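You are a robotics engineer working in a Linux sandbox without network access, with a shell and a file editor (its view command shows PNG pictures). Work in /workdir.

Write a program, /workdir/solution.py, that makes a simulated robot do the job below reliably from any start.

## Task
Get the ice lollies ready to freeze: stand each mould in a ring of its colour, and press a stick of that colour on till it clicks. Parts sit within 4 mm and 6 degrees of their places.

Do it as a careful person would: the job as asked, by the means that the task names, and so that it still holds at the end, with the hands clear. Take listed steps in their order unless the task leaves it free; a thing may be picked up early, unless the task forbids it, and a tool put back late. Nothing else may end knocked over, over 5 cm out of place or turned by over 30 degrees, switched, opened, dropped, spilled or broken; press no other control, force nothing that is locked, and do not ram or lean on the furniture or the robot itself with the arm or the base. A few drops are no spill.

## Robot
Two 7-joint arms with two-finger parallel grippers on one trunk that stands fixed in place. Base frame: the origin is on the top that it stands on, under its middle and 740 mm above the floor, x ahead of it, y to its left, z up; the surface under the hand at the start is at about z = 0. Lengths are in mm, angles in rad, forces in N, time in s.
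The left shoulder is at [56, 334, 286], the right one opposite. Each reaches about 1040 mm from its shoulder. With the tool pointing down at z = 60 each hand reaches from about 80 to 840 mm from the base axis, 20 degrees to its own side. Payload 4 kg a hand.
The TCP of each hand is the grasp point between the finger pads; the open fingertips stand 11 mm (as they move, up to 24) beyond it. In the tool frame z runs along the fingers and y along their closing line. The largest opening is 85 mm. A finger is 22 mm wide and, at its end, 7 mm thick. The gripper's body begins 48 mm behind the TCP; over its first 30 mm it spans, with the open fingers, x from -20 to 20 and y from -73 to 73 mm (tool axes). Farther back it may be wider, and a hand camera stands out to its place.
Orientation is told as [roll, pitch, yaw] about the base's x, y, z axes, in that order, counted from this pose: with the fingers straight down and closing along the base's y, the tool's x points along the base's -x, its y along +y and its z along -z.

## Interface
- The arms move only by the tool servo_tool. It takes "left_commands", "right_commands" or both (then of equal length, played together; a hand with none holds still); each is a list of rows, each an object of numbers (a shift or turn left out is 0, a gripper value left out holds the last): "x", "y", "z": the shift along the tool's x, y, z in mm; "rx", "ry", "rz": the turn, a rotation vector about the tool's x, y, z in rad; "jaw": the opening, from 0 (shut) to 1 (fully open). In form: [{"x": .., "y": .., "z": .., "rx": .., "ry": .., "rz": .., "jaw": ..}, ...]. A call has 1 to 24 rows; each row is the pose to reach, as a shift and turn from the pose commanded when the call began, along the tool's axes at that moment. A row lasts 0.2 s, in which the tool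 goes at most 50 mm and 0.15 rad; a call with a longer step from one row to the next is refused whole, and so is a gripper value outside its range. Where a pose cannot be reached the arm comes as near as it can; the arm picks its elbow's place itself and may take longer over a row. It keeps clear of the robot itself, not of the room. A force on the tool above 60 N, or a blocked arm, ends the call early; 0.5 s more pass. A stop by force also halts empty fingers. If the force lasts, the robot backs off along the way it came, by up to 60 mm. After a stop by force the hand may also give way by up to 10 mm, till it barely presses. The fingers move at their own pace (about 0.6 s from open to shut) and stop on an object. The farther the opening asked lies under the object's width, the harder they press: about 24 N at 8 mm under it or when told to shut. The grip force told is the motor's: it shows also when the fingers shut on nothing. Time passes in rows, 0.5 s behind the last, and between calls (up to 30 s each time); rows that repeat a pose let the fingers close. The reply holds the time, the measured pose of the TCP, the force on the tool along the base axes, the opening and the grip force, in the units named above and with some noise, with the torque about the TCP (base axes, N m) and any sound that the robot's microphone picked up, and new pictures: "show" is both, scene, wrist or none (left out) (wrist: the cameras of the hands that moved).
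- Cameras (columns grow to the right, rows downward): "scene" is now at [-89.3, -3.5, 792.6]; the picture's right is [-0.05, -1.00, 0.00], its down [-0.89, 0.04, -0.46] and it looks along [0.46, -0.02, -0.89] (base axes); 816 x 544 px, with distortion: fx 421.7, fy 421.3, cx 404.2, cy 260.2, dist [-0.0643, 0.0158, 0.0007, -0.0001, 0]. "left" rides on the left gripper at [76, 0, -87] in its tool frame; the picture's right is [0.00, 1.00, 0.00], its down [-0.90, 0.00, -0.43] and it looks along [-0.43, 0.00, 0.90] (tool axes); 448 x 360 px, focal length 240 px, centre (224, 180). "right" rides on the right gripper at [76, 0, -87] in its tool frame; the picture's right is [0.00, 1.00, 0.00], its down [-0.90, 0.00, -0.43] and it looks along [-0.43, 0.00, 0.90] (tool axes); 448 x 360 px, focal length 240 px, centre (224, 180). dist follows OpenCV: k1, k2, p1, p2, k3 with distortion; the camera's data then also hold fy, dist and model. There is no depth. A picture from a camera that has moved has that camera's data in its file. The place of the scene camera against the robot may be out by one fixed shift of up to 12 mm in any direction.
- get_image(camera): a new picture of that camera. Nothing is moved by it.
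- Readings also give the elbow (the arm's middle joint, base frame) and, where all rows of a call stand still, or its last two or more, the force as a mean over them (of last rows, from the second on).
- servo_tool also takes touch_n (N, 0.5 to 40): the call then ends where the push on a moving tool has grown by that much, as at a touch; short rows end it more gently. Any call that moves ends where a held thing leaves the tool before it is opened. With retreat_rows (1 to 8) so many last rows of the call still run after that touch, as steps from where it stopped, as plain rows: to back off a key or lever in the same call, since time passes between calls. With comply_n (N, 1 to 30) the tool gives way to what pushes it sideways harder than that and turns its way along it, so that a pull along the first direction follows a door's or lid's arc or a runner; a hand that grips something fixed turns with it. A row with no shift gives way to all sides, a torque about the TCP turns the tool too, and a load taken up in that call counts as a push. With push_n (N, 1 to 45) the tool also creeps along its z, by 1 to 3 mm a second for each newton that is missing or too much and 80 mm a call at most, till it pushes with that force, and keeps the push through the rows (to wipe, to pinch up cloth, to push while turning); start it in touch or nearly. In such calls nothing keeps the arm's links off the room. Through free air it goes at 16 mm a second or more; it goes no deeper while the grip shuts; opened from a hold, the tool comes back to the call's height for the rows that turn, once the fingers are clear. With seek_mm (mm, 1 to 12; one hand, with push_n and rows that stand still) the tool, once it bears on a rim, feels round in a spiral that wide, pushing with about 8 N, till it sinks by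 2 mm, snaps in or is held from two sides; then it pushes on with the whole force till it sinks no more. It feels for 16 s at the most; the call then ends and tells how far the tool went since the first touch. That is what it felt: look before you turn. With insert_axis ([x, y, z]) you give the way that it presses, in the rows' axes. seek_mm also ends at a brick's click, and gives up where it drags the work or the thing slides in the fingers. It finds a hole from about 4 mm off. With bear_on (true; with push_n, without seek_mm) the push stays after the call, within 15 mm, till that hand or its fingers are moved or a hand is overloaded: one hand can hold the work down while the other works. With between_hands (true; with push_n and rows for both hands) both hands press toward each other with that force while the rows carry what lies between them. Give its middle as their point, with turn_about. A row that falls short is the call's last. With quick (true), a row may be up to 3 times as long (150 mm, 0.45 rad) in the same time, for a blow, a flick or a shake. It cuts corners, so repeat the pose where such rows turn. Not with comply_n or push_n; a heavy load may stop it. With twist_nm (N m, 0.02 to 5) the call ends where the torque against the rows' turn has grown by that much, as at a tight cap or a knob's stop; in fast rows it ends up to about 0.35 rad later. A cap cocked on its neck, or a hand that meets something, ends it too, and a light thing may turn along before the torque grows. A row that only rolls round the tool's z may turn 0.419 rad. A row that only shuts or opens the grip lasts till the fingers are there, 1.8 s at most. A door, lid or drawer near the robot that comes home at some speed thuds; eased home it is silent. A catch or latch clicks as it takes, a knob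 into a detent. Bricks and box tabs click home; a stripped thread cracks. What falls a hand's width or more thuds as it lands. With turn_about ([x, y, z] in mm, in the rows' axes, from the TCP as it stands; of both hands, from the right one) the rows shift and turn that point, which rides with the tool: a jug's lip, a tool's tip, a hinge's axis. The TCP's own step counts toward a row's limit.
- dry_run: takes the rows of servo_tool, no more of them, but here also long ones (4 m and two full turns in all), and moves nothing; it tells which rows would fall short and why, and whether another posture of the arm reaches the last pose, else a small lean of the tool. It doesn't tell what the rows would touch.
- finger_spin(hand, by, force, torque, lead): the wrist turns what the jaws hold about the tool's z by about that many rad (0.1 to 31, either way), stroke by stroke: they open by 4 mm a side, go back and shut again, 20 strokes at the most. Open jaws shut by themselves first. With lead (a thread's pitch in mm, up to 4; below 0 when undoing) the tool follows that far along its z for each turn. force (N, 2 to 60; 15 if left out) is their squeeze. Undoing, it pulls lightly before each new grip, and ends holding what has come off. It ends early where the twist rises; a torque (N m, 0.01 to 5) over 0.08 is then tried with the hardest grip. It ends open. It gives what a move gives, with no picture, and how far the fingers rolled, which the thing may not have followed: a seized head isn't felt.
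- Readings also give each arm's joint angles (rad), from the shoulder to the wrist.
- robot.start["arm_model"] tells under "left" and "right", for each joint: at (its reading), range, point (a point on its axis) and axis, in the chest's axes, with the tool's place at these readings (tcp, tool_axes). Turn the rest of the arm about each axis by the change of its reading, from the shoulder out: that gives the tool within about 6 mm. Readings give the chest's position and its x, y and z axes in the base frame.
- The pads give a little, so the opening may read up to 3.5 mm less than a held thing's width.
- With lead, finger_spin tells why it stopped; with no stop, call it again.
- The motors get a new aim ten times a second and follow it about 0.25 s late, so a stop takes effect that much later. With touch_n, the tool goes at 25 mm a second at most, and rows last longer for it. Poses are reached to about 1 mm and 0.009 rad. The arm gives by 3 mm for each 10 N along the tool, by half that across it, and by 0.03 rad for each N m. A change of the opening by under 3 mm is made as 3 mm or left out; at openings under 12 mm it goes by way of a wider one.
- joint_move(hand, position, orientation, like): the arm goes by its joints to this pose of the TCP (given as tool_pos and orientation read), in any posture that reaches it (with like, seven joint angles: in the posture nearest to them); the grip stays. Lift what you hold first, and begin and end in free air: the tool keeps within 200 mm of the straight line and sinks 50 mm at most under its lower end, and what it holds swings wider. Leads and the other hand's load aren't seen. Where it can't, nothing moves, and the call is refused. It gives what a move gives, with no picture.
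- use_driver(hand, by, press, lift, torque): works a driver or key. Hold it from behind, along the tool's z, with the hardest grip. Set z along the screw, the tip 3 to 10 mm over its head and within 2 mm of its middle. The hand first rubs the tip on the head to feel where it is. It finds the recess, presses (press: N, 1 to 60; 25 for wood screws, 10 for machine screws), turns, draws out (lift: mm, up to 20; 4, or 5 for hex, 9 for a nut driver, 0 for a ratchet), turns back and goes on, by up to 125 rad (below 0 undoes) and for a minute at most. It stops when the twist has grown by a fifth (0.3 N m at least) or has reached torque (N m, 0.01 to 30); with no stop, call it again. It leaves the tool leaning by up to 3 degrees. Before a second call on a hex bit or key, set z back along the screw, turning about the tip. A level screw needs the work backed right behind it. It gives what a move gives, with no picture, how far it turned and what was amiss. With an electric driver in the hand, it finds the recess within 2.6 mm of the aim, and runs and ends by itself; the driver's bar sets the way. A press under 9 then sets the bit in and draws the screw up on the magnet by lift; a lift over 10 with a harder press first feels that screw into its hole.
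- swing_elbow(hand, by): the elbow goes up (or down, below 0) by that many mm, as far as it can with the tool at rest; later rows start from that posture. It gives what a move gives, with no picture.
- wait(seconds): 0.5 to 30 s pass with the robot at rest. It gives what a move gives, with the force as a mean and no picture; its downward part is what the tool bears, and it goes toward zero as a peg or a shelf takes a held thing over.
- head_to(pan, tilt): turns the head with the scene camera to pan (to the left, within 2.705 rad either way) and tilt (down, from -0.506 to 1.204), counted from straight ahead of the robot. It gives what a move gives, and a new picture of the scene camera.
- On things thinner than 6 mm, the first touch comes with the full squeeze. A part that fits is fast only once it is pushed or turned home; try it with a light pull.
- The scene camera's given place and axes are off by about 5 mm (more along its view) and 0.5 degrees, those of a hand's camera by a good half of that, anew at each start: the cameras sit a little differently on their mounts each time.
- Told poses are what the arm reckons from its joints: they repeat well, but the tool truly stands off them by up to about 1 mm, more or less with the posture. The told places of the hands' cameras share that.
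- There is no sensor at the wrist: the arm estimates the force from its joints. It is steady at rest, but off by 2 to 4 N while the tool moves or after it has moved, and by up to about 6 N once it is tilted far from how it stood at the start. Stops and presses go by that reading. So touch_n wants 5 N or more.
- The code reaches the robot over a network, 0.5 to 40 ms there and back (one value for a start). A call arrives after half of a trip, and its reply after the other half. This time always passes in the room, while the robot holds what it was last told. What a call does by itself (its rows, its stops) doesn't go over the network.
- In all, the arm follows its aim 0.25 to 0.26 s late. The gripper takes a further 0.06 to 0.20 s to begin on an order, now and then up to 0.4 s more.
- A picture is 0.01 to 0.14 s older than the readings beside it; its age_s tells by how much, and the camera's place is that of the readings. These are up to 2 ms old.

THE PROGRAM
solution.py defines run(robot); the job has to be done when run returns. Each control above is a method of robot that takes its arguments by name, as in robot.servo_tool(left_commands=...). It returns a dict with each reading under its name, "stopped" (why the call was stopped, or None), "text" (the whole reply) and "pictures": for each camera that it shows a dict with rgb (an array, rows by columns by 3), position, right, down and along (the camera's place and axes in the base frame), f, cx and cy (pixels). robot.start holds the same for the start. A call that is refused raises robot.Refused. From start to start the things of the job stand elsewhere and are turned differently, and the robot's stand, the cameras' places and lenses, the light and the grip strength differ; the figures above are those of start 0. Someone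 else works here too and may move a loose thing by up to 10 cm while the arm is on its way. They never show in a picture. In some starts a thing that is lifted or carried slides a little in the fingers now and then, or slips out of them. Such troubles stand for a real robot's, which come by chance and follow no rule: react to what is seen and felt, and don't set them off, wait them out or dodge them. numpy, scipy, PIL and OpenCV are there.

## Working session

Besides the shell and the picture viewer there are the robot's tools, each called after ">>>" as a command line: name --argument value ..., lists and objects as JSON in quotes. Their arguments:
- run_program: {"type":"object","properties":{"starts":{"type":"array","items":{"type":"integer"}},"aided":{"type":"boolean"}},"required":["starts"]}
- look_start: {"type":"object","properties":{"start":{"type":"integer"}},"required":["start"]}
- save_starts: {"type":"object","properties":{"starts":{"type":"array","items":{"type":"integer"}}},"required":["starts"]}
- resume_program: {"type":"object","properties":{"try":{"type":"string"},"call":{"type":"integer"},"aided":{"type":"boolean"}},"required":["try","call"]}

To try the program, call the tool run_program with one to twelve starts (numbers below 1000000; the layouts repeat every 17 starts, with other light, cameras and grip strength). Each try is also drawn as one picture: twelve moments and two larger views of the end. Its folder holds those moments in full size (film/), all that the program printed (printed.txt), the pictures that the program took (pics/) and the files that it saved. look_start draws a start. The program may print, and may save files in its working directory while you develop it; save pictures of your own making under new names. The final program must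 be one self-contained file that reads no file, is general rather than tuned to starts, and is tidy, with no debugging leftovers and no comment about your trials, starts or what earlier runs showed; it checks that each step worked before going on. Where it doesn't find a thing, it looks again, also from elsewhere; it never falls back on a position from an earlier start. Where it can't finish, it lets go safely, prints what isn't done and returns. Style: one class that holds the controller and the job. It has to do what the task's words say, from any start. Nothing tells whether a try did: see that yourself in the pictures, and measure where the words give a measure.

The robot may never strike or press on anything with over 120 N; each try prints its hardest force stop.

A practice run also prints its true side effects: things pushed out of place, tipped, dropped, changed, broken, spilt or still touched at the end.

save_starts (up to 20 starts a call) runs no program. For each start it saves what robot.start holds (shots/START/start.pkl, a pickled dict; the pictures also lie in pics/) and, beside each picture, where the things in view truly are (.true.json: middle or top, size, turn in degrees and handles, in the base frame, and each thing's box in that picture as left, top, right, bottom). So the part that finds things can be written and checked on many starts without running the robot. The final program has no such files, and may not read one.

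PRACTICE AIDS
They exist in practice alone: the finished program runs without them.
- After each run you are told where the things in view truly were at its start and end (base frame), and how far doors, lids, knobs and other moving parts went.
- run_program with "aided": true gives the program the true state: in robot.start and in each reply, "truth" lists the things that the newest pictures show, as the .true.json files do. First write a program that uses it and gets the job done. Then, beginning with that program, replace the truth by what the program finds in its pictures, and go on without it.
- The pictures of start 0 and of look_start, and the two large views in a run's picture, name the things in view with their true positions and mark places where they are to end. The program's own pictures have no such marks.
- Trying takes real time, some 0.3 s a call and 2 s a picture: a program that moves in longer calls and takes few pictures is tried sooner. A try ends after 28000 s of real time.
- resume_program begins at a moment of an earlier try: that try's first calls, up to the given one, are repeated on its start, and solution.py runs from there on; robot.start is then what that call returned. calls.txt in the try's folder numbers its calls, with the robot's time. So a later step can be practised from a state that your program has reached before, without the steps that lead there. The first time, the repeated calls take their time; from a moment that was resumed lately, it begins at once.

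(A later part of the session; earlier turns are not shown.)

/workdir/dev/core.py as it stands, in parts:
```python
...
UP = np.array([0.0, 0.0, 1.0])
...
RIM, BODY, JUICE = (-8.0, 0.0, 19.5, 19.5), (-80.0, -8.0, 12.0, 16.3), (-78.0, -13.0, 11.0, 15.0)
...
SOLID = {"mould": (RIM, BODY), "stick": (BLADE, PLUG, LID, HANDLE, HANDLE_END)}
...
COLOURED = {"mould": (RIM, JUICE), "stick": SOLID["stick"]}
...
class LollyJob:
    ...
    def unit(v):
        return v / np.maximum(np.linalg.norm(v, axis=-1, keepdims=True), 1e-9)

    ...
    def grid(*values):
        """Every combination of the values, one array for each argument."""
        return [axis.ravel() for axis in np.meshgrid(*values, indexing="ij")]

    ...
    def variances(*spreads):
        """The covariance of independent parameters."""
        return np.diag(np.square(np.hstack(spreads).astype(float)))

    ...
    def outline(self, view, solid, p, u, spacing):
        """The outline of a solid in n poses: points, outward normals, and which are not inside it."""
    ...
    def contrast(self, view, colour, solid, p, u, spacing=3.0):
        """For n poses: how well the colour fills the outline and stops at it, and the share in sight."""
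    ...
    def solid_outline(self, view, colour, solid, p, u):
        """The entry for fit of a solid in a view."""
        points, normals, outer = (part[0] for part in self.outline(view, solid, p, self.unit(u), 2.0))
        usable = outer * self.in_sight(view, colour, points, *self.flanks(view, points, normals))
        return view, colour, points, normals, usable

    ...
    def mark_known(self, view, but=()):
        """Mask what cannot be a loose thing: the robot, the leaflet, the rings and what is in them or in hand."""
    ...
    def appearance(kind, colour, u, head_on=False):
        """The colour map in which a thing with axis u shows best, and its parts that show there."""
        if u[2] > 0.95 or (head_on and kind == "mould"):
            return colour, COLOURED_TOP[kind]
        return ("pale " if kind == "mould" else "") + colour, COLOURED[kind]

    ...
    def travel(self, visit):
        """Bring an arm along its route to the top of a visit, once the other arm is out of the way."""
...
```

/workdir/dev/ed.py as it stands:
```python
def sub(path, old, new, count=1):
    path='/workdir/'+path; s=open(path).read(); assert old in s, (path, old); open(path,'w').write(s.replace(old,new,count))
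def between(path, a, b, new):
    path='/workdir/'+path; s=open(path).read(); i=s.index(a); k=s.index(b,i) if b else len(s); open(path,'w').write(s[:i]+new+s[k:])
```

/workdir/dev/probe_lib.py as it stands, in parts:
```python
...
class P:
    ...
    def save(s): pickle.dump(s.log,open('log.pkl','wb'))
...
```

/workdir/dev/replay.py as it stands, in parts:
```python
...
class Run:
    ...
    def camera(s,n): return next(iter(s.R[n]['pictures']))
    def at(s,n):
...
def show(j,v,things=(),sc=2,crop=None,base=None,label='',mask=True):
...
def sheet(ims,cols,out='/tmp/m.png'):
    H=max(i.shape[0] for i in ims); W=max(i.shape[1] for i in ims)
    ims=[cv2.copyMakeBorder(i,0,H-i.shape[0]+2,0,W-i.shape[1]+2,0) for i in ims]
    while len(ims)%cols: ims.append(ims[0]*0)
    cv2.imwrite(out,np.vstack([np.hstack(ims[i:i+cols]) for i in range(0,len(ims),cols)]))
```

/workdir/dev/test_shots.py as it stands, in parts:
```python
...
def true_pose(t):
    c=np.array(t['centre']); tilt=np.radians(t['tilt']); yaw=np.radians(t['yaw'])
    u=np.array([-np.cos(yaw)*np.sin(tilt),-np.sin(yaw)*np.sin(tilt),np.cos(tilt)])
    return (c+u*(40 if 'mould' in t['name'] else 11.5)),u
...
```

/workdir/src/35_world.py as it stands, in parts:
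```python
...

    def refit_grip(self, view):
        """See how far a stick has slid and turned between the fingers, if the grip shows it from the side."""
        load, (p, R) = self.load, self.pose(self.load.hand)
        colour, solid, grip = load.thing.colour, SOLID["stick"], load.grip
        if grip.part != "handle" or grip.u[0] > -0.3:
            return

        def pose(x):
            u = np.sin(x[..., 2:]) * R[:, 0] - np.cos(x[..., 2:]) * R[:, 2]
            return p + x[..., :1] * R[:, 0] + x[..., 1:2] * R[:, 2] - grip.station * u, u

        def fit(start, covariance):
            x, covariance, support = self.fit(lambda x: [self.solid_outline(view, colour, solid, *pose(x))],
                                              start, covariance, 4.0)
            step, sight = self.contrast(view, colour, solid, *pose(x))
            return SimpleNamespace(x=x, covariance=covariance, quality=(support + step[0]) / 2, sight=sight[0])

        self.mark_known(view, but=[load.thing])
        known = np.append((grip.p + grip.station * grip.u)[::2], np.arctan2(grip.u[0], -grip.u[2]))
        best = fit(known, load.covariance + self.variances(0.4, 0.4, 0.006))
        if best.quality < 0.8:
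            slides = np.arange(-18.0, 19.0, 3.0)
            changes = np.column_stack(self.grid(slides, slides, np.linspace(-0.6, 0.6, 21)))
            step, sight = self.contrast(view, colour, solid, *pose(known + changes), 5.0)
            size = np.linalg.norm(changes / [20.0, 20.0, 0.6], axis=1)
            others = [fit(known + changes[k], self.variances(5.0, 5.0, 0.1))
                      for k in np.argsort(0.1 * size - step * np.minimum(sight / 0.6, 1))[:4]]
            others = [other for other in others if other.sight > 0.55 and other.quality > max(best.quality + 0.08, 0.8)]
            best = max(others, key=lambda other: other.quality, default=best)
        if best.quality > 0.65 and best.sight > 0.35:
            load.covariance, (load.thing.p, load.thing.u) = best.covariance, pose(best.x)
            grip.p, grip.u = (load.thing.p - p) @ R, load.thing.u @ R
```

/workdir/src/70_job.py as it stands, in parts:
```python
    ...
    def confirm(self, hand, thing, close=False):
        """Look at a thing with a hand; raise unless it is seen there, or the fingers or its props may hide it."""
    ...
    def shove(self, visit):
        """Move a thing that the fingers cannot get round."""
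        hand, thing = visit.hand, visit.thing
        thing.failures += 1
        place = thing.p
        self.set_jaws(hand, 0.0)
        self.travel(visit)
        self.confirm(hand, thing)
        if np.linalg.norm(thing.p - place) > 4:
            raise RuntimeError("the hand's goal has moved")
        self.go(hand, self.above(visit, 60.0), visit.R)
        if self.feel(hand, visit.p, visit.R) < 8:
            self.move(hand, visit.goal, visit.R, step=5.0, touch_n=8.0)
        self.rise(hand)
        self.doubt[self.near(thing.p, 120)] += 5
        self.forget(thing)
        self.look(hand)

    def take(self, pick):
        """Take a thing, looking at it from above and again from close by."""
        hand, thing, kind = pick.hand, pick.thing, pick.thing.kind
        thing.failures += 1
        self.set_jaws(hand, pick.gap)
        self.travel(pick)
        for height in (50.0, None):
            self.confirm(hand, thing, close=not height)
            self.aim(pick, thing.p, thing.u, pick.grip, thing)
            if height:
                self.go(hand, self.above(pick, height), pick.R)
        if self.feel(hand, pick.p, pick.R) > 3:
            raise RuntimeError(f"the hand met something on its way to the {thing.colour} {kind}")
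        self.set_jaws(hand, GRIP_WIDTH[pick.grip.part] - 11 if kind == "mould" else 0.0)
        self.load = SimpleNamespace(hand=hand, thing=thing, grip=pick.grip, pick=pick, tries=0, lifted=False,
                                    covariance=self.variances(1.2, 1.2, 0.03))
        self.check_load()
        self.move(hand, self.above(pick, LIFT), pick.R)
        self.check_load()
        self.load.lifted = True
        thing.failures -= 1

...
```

View /tmp/m.png

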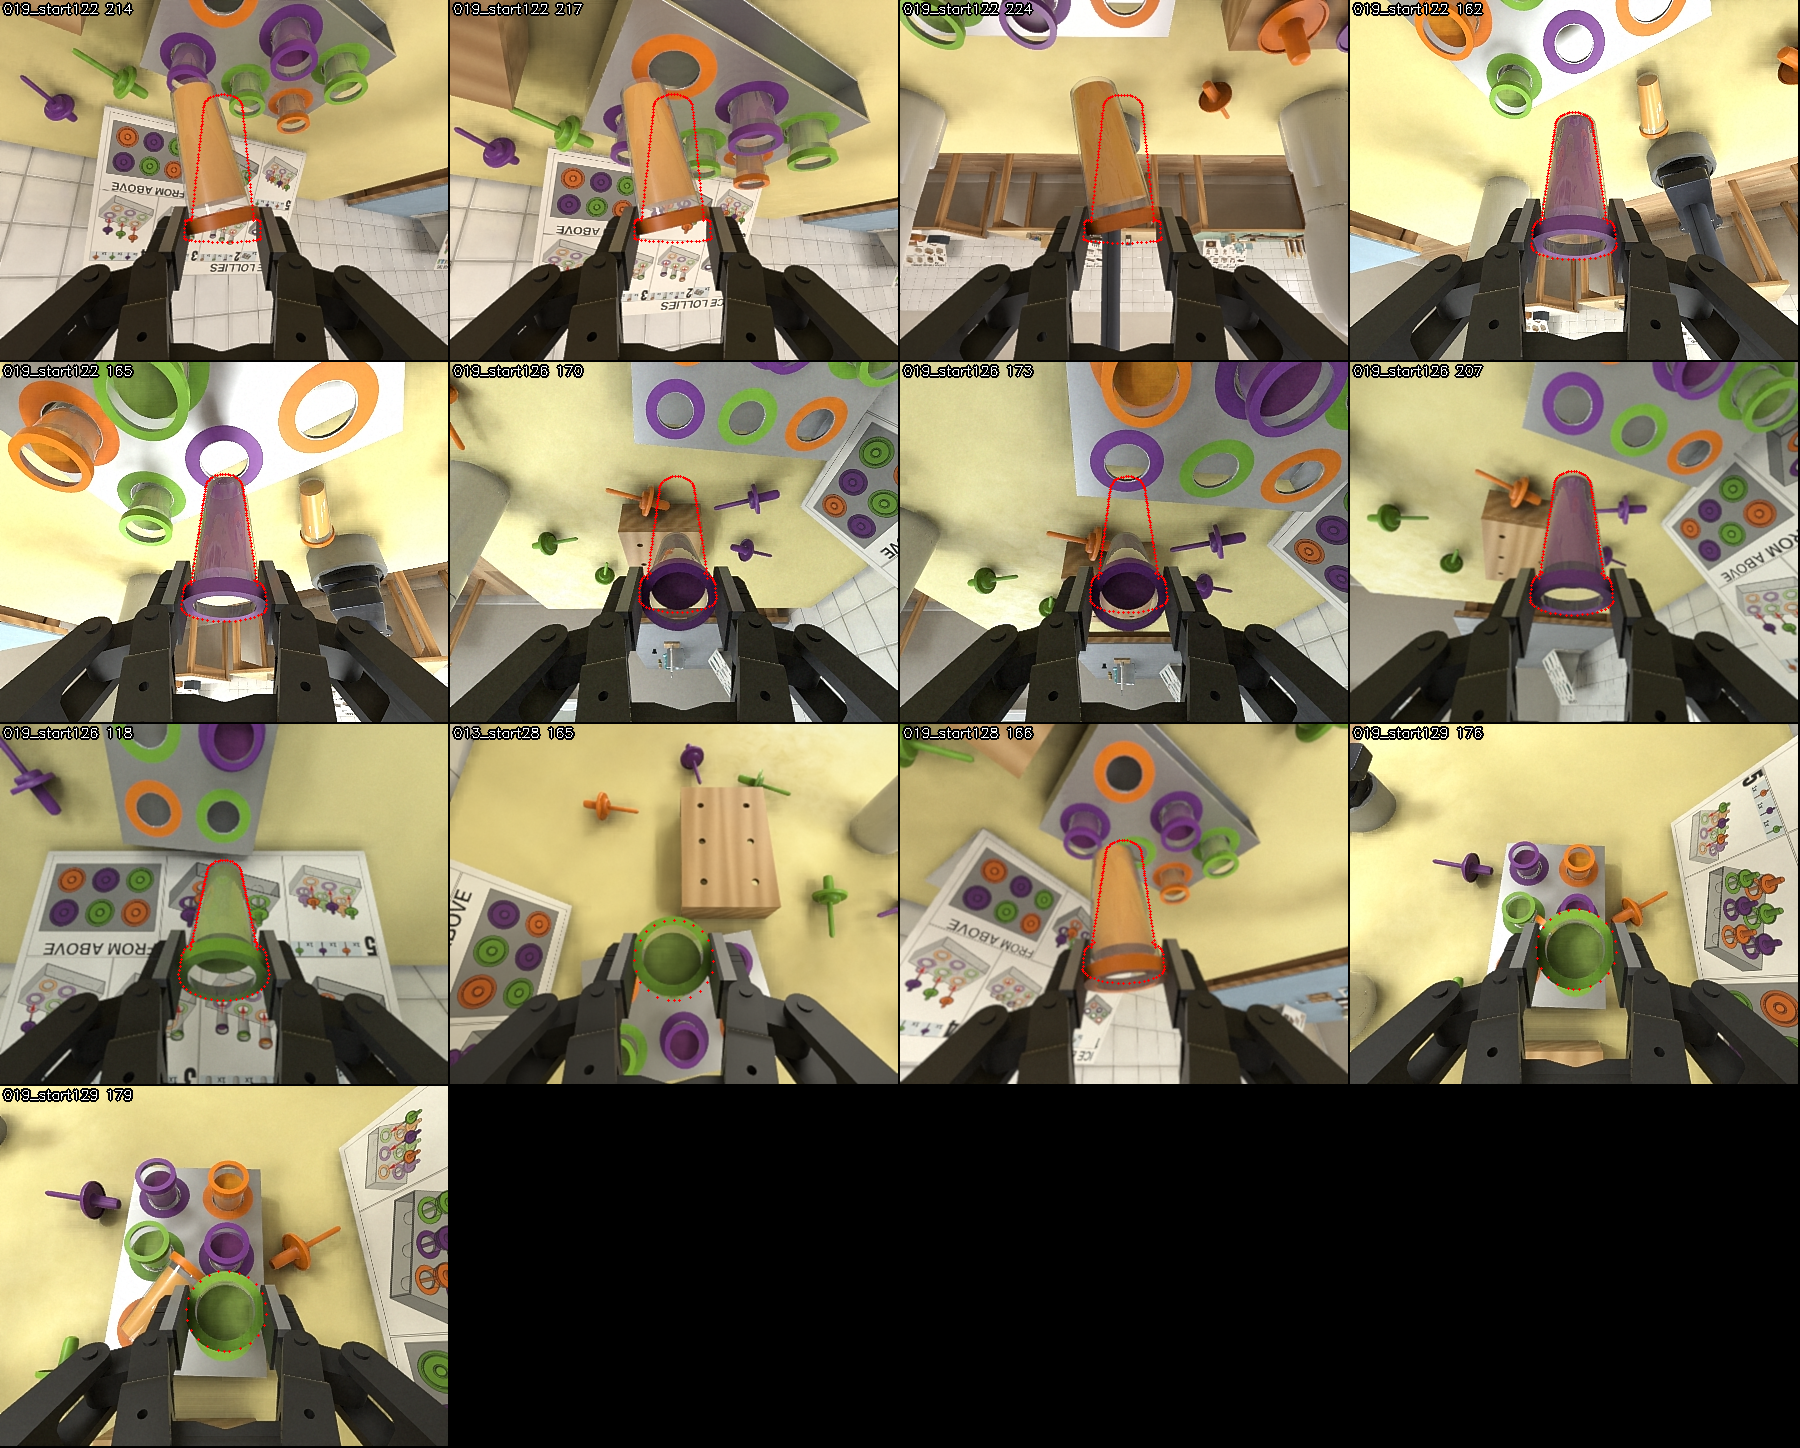

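```bash
cd /workdir; cp -r src /tmp/src_v6; python3 - <<'E'
import sys; sys.path.insert(0,'/workdir/dev')
from ed import *
p='src/35_world.py'
s=open(p).read()
i=s.index('    def refit_grip(self, view):')
s=s[:i]+'''    def refit_grip(self, view):
        """See how far the load has slid and turned between the fingers, if the grip shows it from the side."""
        load, (p, R) = self.load, self.pose(self.load.hand)
        thing, grip, mould = load.thing, load.grip, load.thing.kind == "mould"
        colour, solid = self.appearance(thing.kind, thing.colour, -UP)
        if grip.interim or (grip.u[0] > -0.3 and not mould):
            return

        def pose(x):
            ahead, along, swing, skew = np.split(x, 4, -1)
            u = np.cos(skew) * (np.sin(swing) * R[:, 0] - np.cos(swing) * R[:, 2]) + np.sin(skew) * R[:, 1]
            return p + ahead * R[:, 0] + along * R[:, 2] - grip.station * u, u

        def fit(start, covariance):
            x, covariance, support = self.fit(lambda x: [self.solid_outline(view, colour, solid, *pose(x))],
                                              start, covariance, 4.0)
            step, sight = self.contrast(view, colour, solid, *pose(x))
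            return SimpleNamespace(x=x, covariance=covariance, quality=(support + step[0]) / 2, sight=sight[0])

        self.mark_known(view, but=[thing])
        known = np.append((grip.p + grip.station * grip.u)[::2],
                          [np.arctan2(grip.u[0], -grip.u[2]), np.arcsin(grip.u[1])])
        best = fit(known, load.covariance + self.variances(0.4, 0.4, 0.006, 0.02 if mould else 0.001))
        if best.quality < 0.8:
            slides, swings = np.arange(-18.0, 19.0, 4.5 if mould else 3.0), np.linspace(-0.78, 0.78, 27)
            changes = np.column_stack(self.grid(slides, slides, swings, np.linspace(-0.3, 0.3, 5) if mould else [0.0]))
            step, sight = self.contrast(view, colour, solid, *pose(known + changes), 8.0 if mould else 5.0)
            size = np.linalg.norm(changes / [20.0, 20.0, 0.6, 0.4], axis=1)
            others = [fit(known + changes[k], self.variances(5.0, 5.0, 0.1, 0.1 if mould else 0.001))
                      for k in np.argsort(0.1 * size - step * np.minimum(sight / 0.6, 1))[:4]]
            others = [other for other in others if other.sight > 0.55 and other.quality > max(best.quality + 0.08, 0.8)]
            best = max(others, key=lambda other: other.quality, default=best)
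        self.last_grip_fit = best
        if best.quality > 0.65 and best.sight > 0.35:
            load.covariance, (thing.p, thing.u) = best.covariance, pose(best.x)
            grip.p, grip.u = (thing.p - p) @ R, thing.u @ R
            grip.across = self.unit([0, 1, 0] - grip.u[1] * grip.u)
'''
open(p,'w').write(s)
sub('src/70_job.py','covariance=self.variances(1.2, 1.2, 0.03))','covariance=self.variances(1.2, 1.2, 0.03, 0.001))')
sub('src/70_job.py','''        self.travel(visit)
        self.confirm(hand, thing)
''','''        self.travel(visit)
        self.confirm(hand, thing, close=True)
''')
E
cat dev/build.sh; dev/build.sh debug; cat dev/test_shots.py | grep -n "def true_pose" -A8
cat > dev/bench_grip.py <<'E'
import sys; sys.path.insert(0,'dev')
from replay import *
import time
np.set_printoptions(precision=1,suppress=True,linewidth=200)
rows=[]
for d in sorted(sum((glob.glob('runs/'+a) for a in sys.argv[1:]),[])):
    try: r=Run(d)
    except Exception as e: continue
    last=None
    for n in r.views:
        l=r.R[n].get('load')
        if not l or l['kind']!='mould' or l['part']!='rim' or r.camera(n)!=l['hand']: continue
        j,v,T=r.at(n); t=j.load.thing; g=j.load.grip
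        g.interim=False; g.kind='mould'; g.across=np.array([0,1.,0]); j.load.covariance=j.variances(1.2,1.2,.03,.001)
        T=[x for x in T or [] if x['name']==t.colour+' lolly mould']
        if not T: continue
        tp,tu=min((true_pose(x) for x in T),key=lambda a:np.linalg.norm(a[0]-t.p))
        if np.linalg.norm(tp-t.p)>30: continue
        def err(): return np.linalg.norm((t.p-80*t.u-tp+80*tu)[:2]), (t.p-80*t.u-tp+80*tu)[2], np.degrees(np.arccos(min(1,t.u@tu)))
        e0=err(); b=np.degrees(np.arctan2(g.u[0],-g.u[2])); t0=time.process_time(); j.refit_grip(v); dt=time.process_time()-t0; e1=err(); f=j.last_grip_fit
        rows.append((b,*e0,*e1,f.quality,f.sight,dt))
        if max(e0[0],e1[0])>3.5 or abs(e1[1])>4: print(d[5:],n,t.colour,'b%.0f'%b,np.array(e0),'->',np.array(e1),'q%.2f s%.2f %.1fs'%(f.quality,f.sight,dt),flush=True)
rows=np.array(rows); np.save('/tmp/grip.npy',rows)
for lo,hi in ((-100,-20),(-20,-5),(-5,5),(5,20),(20,100)):
    a=rows[(rows[:,0]>lo)&(rows[:,0]<=hi)]
    if len(a): print(lo,hi,len(a),'bottom xy before',np.percentile(a[:,1],[50,90,100]),'after',np.percentile(a[:,4],[50,90,100]),'|z| after',np.percentile(abs(a[:,5]),[50,90,100]),'q',np.percentile(a[:,7],[0,10,50]).round(2).tolist(),'s',np.percentile(a[:,8],[0,50]).round(2).tolist(),'dt',a[:,9].mean().round(2))
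E
python3 dev/bench_grip.py '019*'
```

```text
#!/bin/bash
cd /workdir; cat src/*.py > dev/core.py
if [ "$1" = final ]; then cp dev/core.py solution.py; elif [ "$1" = debug ]; then cat dev/core.py dev/harness.py > solution.py; fi
4:def true_pose(t):
5-    c=np.array(t['centre']); tilt=np.radians(t['tilt']); yaw=np.radians(t['yaw'])
6-    u=np.array([-np.cos(yaw)*np.sin(tilt),-np.sin(yaw)*np.sin(tilt),np.cos(tilt)])
7-    return (c+u*(40 if 'mould' in t['name'] else 11.5)),u
8-def draw(j,v,things):
9-    im=v.rgb[:,:,::-1].astype(np.uint8).copy(); im[v.robot]=im[v.robot]*0.6+np.array([100,0,0])
10-    im=cv2.resize(im,None,fx=2,fy=2,interpolation=cv2.INTER_CUBIC)
11-    def pts(P,col):
12-        for x,y in j.project(v,P.reshape(-1,3)):
019_start122 52 green b0 [ 0.5 -0.2  1. ] -> [60.3 14.2 46. ] q0.84 s0.89 0.4s
019_start122 55 green b0 [ 0.2 -0.1  0.9] -> [62.3 14.6 47.2] q0.85 s0.89 0.3s
019_start122 101 orange b0 [ 1.9 -0.5  1.9] -> [12.2 -2.2  8.2] q0.80 s0.85 0.3s
019_start122 104 orange b0 [1.5 0.1 2. ] -> [12.7 -0.4  9.2] q0.81 s0.58 0.4s
019_start122 214 orange b-45 [ 6.5  2.8 16. ] -> [18.9 -3.7 30.6] q0.87 s0.69 0.4s
019_start122 217 orange b-45 [ 6.6  3.1 15.8] -> [26.2  0.6 34.6] q0.89 s0.67 0.4s
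019_start122 224 orange b-45 [ 6.3  2.9 17.2] -> [22.1  0.4 32.8] q0.89 s0.86 0.3s
019_start122 227 orange b-45 [ 6.6  3.  17.1] -> [27.4  0.2 34. ] q0.83 s0.73 0.3s
019_start122 353 orange b45 [2.4 0.4 2. ] -> [23.7  3.7 17.4] q0.93 s0.82 0.3s
019_start123 52 green b0 [2.5 0.4 0.2] -> [ 6.5 -0.3  3.6] q0.69 s0.64 0.3s
019_start123 55 green b0 [ 2.2 -0.4  0.1] -> [55.8 21.8 48.4] q0.86 s0.85 0.4s
019_start123 100 orange b0 [0.7 0.1 0.2] -> [ 8.8 -0.9  6.4] q0.70 s0.85 0.3s
019_start123 151 orange b-15 [ 1.5 -0.1  1.1] -> [15.4  4.1 16.2] q0.85 s0.61 0.3s
019_start124 29 green b0 [0.8 0.3 1.1] -> [10.6 -1.   6.7] q0.75 s0.81 0.3s
019_start124 32 green b0 [0.8 0.2 0.7] -> [ 5.4 -1.2  3.7] q0.77 s0.52 0.3s
019_start124 75 green b0 [ 0.9 -0.1  1. ] -> [56.9 16.  45. ] q0.80 s0.92 0.4s
019_start124 78 green b0 [ 1.  -0.5  0.9] -> [39.4  9.  40.7] q0.81 s0.79 0.4s
019_start124 101 orange b0 [1.3 0.1 0.7] -> [40.6 11.5 32.5] q0.84 s0.87 0.3s
019_start124 104 orange b0 [ 0.7 -0.2  0.3] -> [18.5  1.6 15.3] q0.82 s0.66 0.3s
019_start125 29 purple b0 [ 1.9 -0.5  0.3] -> [60.5 16.1 46.8] q0.86 s0.82 0.3s
019_start125 55 orange b-15 [1.3 0.6 0.7] -> [17.  -0.4 17.4] q0.81 s0.67 0.3s
019_start125 167 orange b60 [0.8 1.  1.1] -> [21.6 10.8 26.5] q0.87 s0.71 0.3s
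019_start126 71 purple b0 [1.5 0.3 0.8] -> [44.   6.3 33.6] q0.86 s0.89 0.3s
019_start126 74 purple b0 [1.3 0.6 1.1] -> [3.9 0.4 2.4] q0.76 s0.49 0.3s
019_start126 236 green b0 [ 0.3 -0.   0.1] -> [58.6 15.4 45.7] q0.82 s0.89 0.3s
019_start126 260 orange b15 [ 0.9 -0.8  1. ] -> [ 8.1 -0.2  7.1] q0.92 s0.69 0.3s
019_start126 263 orange b15 [ 1.3 -0.6  1. ] -> [40.2 15.5 35.6] q0.91 s0.77 0.3s
019_start126 347 purple b-45 [3.1 0.5 3.3] -> [5.  0.6 5. ] q0.83 s0.71 0.0s
019_start127 50 green b0 [ 0.7 -0.   0.9] -> [49.1 23.9 45.8] q0.85 s0.89 0.3s
019_start127 73 orange b0 [4.7 0.7 3. ] -> [60.6 18.2 49.7] q0.88 s0.82 0.3s
019_start127 76 orange b0 [4.3 0.1 1.7] -> [60.4 17.9 49.1] q0.87 s0.88 0.3s
019_start127 82 orange b0 [5.4 0.3 5. ] -> [61.5 16.6 50.4] q0.87 s0.86 0.3s
019_start127 85 orange b0 [5.9 0.2 4.1] -> [59.1 16.  48.7] q0.88 s0.84 0.3s
019_start127 119 green b0 [1.9 0.8 1. ] -> [44.5 26.  38.7] q0.86 s0.55 0.3s
019_start127 122 green b0 [1.3 0.2 0.9] -> [ 7.6 -0.5  5.2] q0.72 s0.54 0.3s
019_start127 142 orange b-15 [3.4 0.6 0.2] -> [5.3 0.1 1.9] q0.82 s0.85 0.0s
019_start127 145 orange b-15 [2.8 0.2 0.5] -> [ 4.7 -0.2  1.1] q0.83 s0.62 0.0s
019_start127 273 orange b0 [0.9 0.6 0.9] -> [54.4 22.4 45.4] q0.84 s0.92 0.3s
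019_start127 361 purple b0 [ 1.8 -0.1  0.2] -> [60.8 15.5 47.3] q0.86 s0.91 0.3s
019_start128 31 purple b0 [ 0.9 -1.   0.3] -> [56.1 22.3 48.7] q0.82 s0.95 0.3s
019_start128 34 purple b0 [0.3 4.5 1.1] -> [61.  15.7 46.1] q0.84 s0.87 0.3s
019_start128 54 orange b0 [ 0.9 -0.   1.1] -> [10.1 -1.   7. ] q0.75 s0.85 0.3s
019_start128 57 orange b0 [1.3 0.2 0.9] -> [19.5  1.4 15.8] q0.87 s0.66 0.3s
019_start128 79 purple b0 [2.1 0.2 1. ] -> [61.7 14.9 46.9] q0.83 s0.89 0.3s
019_start128 82 purple b0 [0.6 0.5 0.3] -> [48.2 24.7 44.8] q0.88 s0.80 0.4s
019_start128 102 orange b0 [ 1.2 -0.8  0. ] -> [44.6  4.8 33. ] q0.85 s0.87 0.4s
019_start128 166 orange b-30 [ 6.  -5.8  6. ] -> [10.8 -6.1 11.2] q0.78 s0.83 0.4s
019_start129 30 orange b0 [ 1.1 -0.   0.2] -> [54.8 21.4 45.7] q0.85 s0.84 0.3s
019_start129 33 orange b0 [ 1.6 -0.1  0.9] -> [37.5  6.7 28.9] q0.81 s0.68 0.3s
019_start129 53 purple b0 [ 1.1 -0.2  0.2] -> [61.8 12.7 46.1] q0.83 s0.89 0.3s
019_start129 76 green b0 [0.7 0.1 0.2] -> [50.7 24.3 46.4] q0.86 s0.88 0.3s
019_start129 79 green b0 [ 1.1 -0.1  0.3] -> [60.2 13.5 45.7] q0.86 s0.89 0.3s
019_start129 99 orange b0 [ 2.  -0.5  1.2] -> [58.8 17.  47.2] q0.83 s0.87 0.3s
019_start129 125 green b0 [ 1.4 -0.1  0.8] -> [ 8.1 -1.5  5.9] q0.76 s0.62 0.3s
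019_start129 176 green b45 [0.9 1.5 0.8] -> [23.8  5.9 18. ] q0.93 s0.81 0.4s
019_start129 179 green b45 [1.8 1.5 0.9] -> [21.1  5.5 16.7] q0.92 s0.79 0.4s
019_start129 221 orange b45 [2.4 0.8 1. ] -> [6.4 3.  3.7] q0.87 s0.61 0.4s
-100 -20 26 bottom xy before [1.9 6.4 6.6] after [ 1.8 20.5 27.4] |z| after [0.6 1.7 6.1] q [0.72, 0.79, 0.85] s [0.46, 0.72] dt 0.12
-20 -5 14 bottom xy before [1.4 2.5 3.4] after [ 1.8 12.4 17. ] |z| after [0.3 1.  4.1] q [0.77, 0.81, 0.85] s [0.51, 0.66] dt 0.09
-5 5 57 bottom xy before [1.3 2.2 5.9] after [19.5 60.7 62.3] |z| after [ 2.2 22.  26. ] q [0.49, 0.62, 0.83] s [0.42, 0.82] dt 0.31
5 20 8 bottom xy before [0.7 1.  1.3] after [ 1.9 17.7 40.2] |z| after [ 0.7  5.4 15.5] q [0.66, 0.71, 0.81] s [0.25, 0.64] dt 0.22
20 100 10 bottom xy before [2.1 2.5 2.5] after [ 4.4 23.7 23.8] |z| after [ 2.   6.4 10.8] q [0.62, 0.79, 0.86] s [0.22, 0.63] dt 0.22
```

```bash
cd /workdir; cat > /tmp/a.py <<'E'
import sys; sys.path.insert(0,'dev')
from replay import *
ims=[]
for d,ns in (('019_start122',(214,52,101)),('019_start126',(170,71,260)),('019_start128',(31,166)),('019_start127',(73,119)),('019_start129',(30,176))):
    r=Run(d)
    for n in ns:
        j,v,T=r.at(n); t=j.load.thing
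        o=j.outline(v,COLOURED['mould'],t.p,t.u,2.)
        for base in (None,v.maps['pale '+t.colour],v.maps[t.colour]):
            ims.append(show(j,v,[o[0][o[2]]] if base is not None else [],sc=2,base=base,label=f'{d[-3:]} {n}',mask=False)[120:580,310:590])
sheet([cv2.resize(i,None,fx=.72,fy=.72,interpolation=cv2.INTER_AREA) for i in ims],9)
E
python3 /tmp/a.py
```

```text
(no output)
```

View /tmp/m.png

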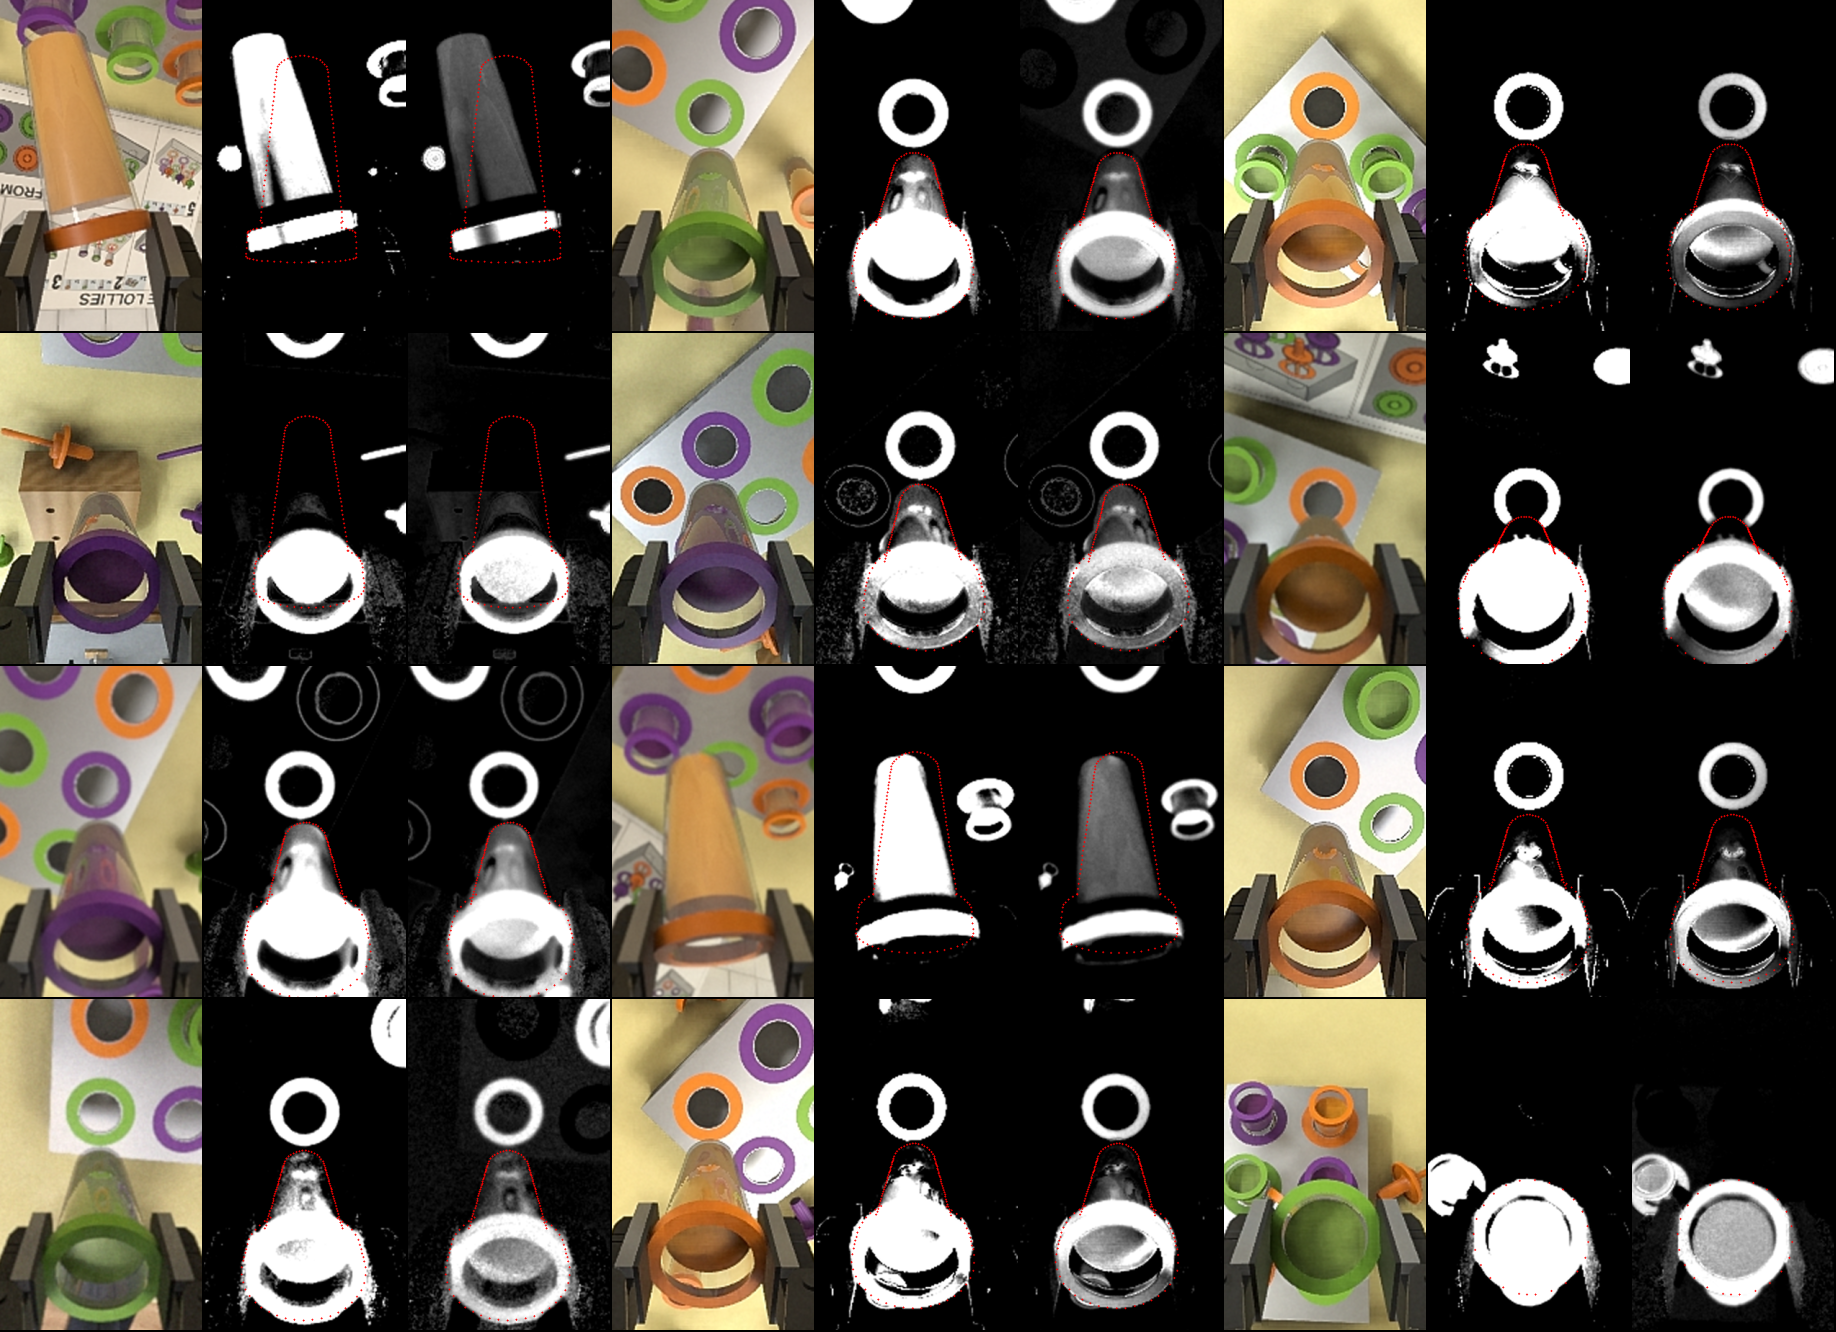

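```bash
cd /workdir; python3 - <<'E'
import sys; sys.path.insert(0,'/workdir/dev')
from ed import *
p='src/35_world.py'
sub(p,'''        colour, solid = self.appearance(thing.kind, thing.colour, -UP)
        if grip.interim or (grip.u[0] > -0.3 and not mould):''','''        colour, solid = thing.colour, (RIM,) if mould else SOLID["stick"]
        if grip.interim or grip.u[0] > 0.3:''')
s=open('dev/bench_grip.py').read()
s=s.replace("def err(): return np.linalg.norm((t.p-80*t.u-tp+80*tu)[:2]), (t.p-80*t.u-tp+80*tu)[2], np.degrees(np.arccos(min(1,t.u@tu)))","def err(): return np.linalg.norm((t.p-40*t.u-tp+40*tu)[:2]), (t.p-40*t.u-tp+40*tu)[2], np.degrees(np.arccos(min(1,t.u[2]))-np.arccos(tu[2]))")
s=s.replace("j.refit_grip(v);","j.last_grip_fit=None; j.refit_grip(v);").replace("        rows.append((b,","        if f is None: continue\n        rows.append((b,").replace(">3.5 or",">2.5 or").replace('bottom','centre')
open('dev/bench_grip.py','w').write(s)
E
dev/build.sh debug;  python3 dev/bench_grip.py '019*' '018*' '015*'
```

```text
015_start22 110 purple b15 [ 0.7  0.1 -0.8] -> [12.6  0.8 20.1] q0.87 s0.80 0.2s
015_start22 156 orange b-60 [ 1.3  2.6 -1.8] -> [3.7 1.1 1.9] q0.92 s0.68 0.0s
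015_start22 159 orange b-60 [ 1.4  2.4 -1.7] -> [4.  1.1 2. ] q0.92 s0.68 0.0s
015_start38 55 purple b0 [ 2.2 -0.  -0.8] -> [ 2.8 -0.4 -0.2] q0.78 s0.61 0.2s
018_start118 179 orange b-60 [ 1.3  1.5 -1.7] -> [3.3 2.3 3.6] q0.84 s0.67 0.0s
019_start122 214 orange b-45 [ 10.    4.4 -15.9] -> [ 1.8  0.  -0.2] q0.92 s0.84 0.2s
019_start122 217 orange b-45 [ 10.8   4.6 -15.8] -> [ 3.1  0.3 -0.4] q0.91 s0.82 0.2s
019_start122 224 orange b-45 [ 11.1   4.6 -16.8] -> [ 3.5  0.  -1.2] q0.91 s0.84 0.2s
019_start122 227 orange b-45 [ 11.1   4.7 -16.6] -> [ 4.7 -0.2 -2.2] q0.93 s0.81 0.2s
019_start123 276 orange b-45 [ 1.1  3.6 -2.8] -> [14.3 -6.   5.3] q0.86 s0.89 0.2s
019_start124 52 orange b0 [ 1.1  0.1 -0.8] -> [25.6 -1.2 31.8] q0.85 s0.74 0.2s
019_start124 55 orange b0 [ 0.9  0.2 -0.6] -> [25.  -1.4 31.5] q0.83 s0.76 0.2s
019_start126 302 purple b-45 [ 1.9  0.6 -2.9] -> [ 2.7  1.3 -2.4] q0.82 s0.58 0.0s
019_start127 73 orange b0 [ 4.8  0.8 -2.8] -> [ 2.8  1.1 -2.5] q0.89 s0.57 0.0s
019_start127 76 orange b0 [ 4.4  0.1 -1.7] -> [ 2.3  0.6 -1.8] q0.87 s0.56 0.0s
019_start127 82 orange b0 [ 5.2  0.5 -4.7] -> [ 3.3  1.2 -4. ] q0.88 s0.55 0.0s
019_start127 85 orange b0 [ 5.6  0.3 -3.8] -> [ 3.3  0.7 -3.1] q0.84 s0.55 0.0s
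019_start127 142 orange b-15 [3.2 0.6 0.2] -> [1.8 0.8 1.4] q0.87 s0.68 0.0s
019_start127 145 orange b-15 [3.1 0.2 0.5] -> [1.8 0.6 2.2] q0.87 s0.66 0.0s
019_start128 166 orange b-30 [ 6.8 -5.5 -5.7] -> [ 6.8 -5.5 -5.7] q0.39 s0.47 0.2s
-100 -20 42 centre xy before [ 1.3  6.3 11.1] after [ 1.3  3.7 14.3] |z| after [0.5 1.4 6. ] q [0.39, 0.75, 0.84] s [0.47, 0.68] dt 0.05
-20 -5 56 centre xy before [1.1 1.8 3.2] after [0.9 1.8 2.2] |z| after [0.3 0.7 1. ] q [0.73, 0.78, 0.87] s [0.45, 0.67] dt 0.04
-5 5 153 centre xy before [0.9 1.8 5.6] after [ 1.   1.8 25.6] |z| after [0.4 1.  2.5] q [0.75, 0.81, 0.88] s [0.45, 0.63] dt 0.03
5 20 16 centre xy before [0.7 1.  1.4] after [ 1.2  1.6 12.6] |z| after [0.4 0.7 1.9] q [0.74, 0.82, 0.87] s [0.43, 0.66] dt 0.03
```

```bash
cd /workdir; cat > /tmp/a.py <<'E'
import sys; sys.path.insert(0,'dev')
from replay import *
ims=[]
for d,ns in (('019_start122',(214,227)),('019_start126',(170,)),('019_start128',(166,)),('019_start123',(276,)),('015_start22',(156,)),('018_start118',(179,)),('019_start124',(52,))):
    r=Run(d)
    for n in ns:
        j,v,T=r.at(n); t=j.load.thing; g=j.load.grip
        g.interim=False; j.load.covariance=j.variances(1.2,1.2,.03,.001)
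        o=j.outline(v,COLOURED['mould'],t.p,t.u,2.); j.refit_grip(v)
        o2=j.outline(v,COLOURED['mould'],t.p,t.u,2.)
        for base in (None,v.maps[t.colour]):
            ims.append(show(j,v,[o[0][o[2]],o2[0][o2[2]]],sc=2,base=base,label=f'{d[-3:]} {n}',mask=False)[100:580,310:590])
sheet([cv2.resize(i,None,fx=.8,fy=.8,interpolation=cv2.INTER_AREA) for i in ims],8)
E
python3 /tmp/a.py
```

```text
(no output)
```

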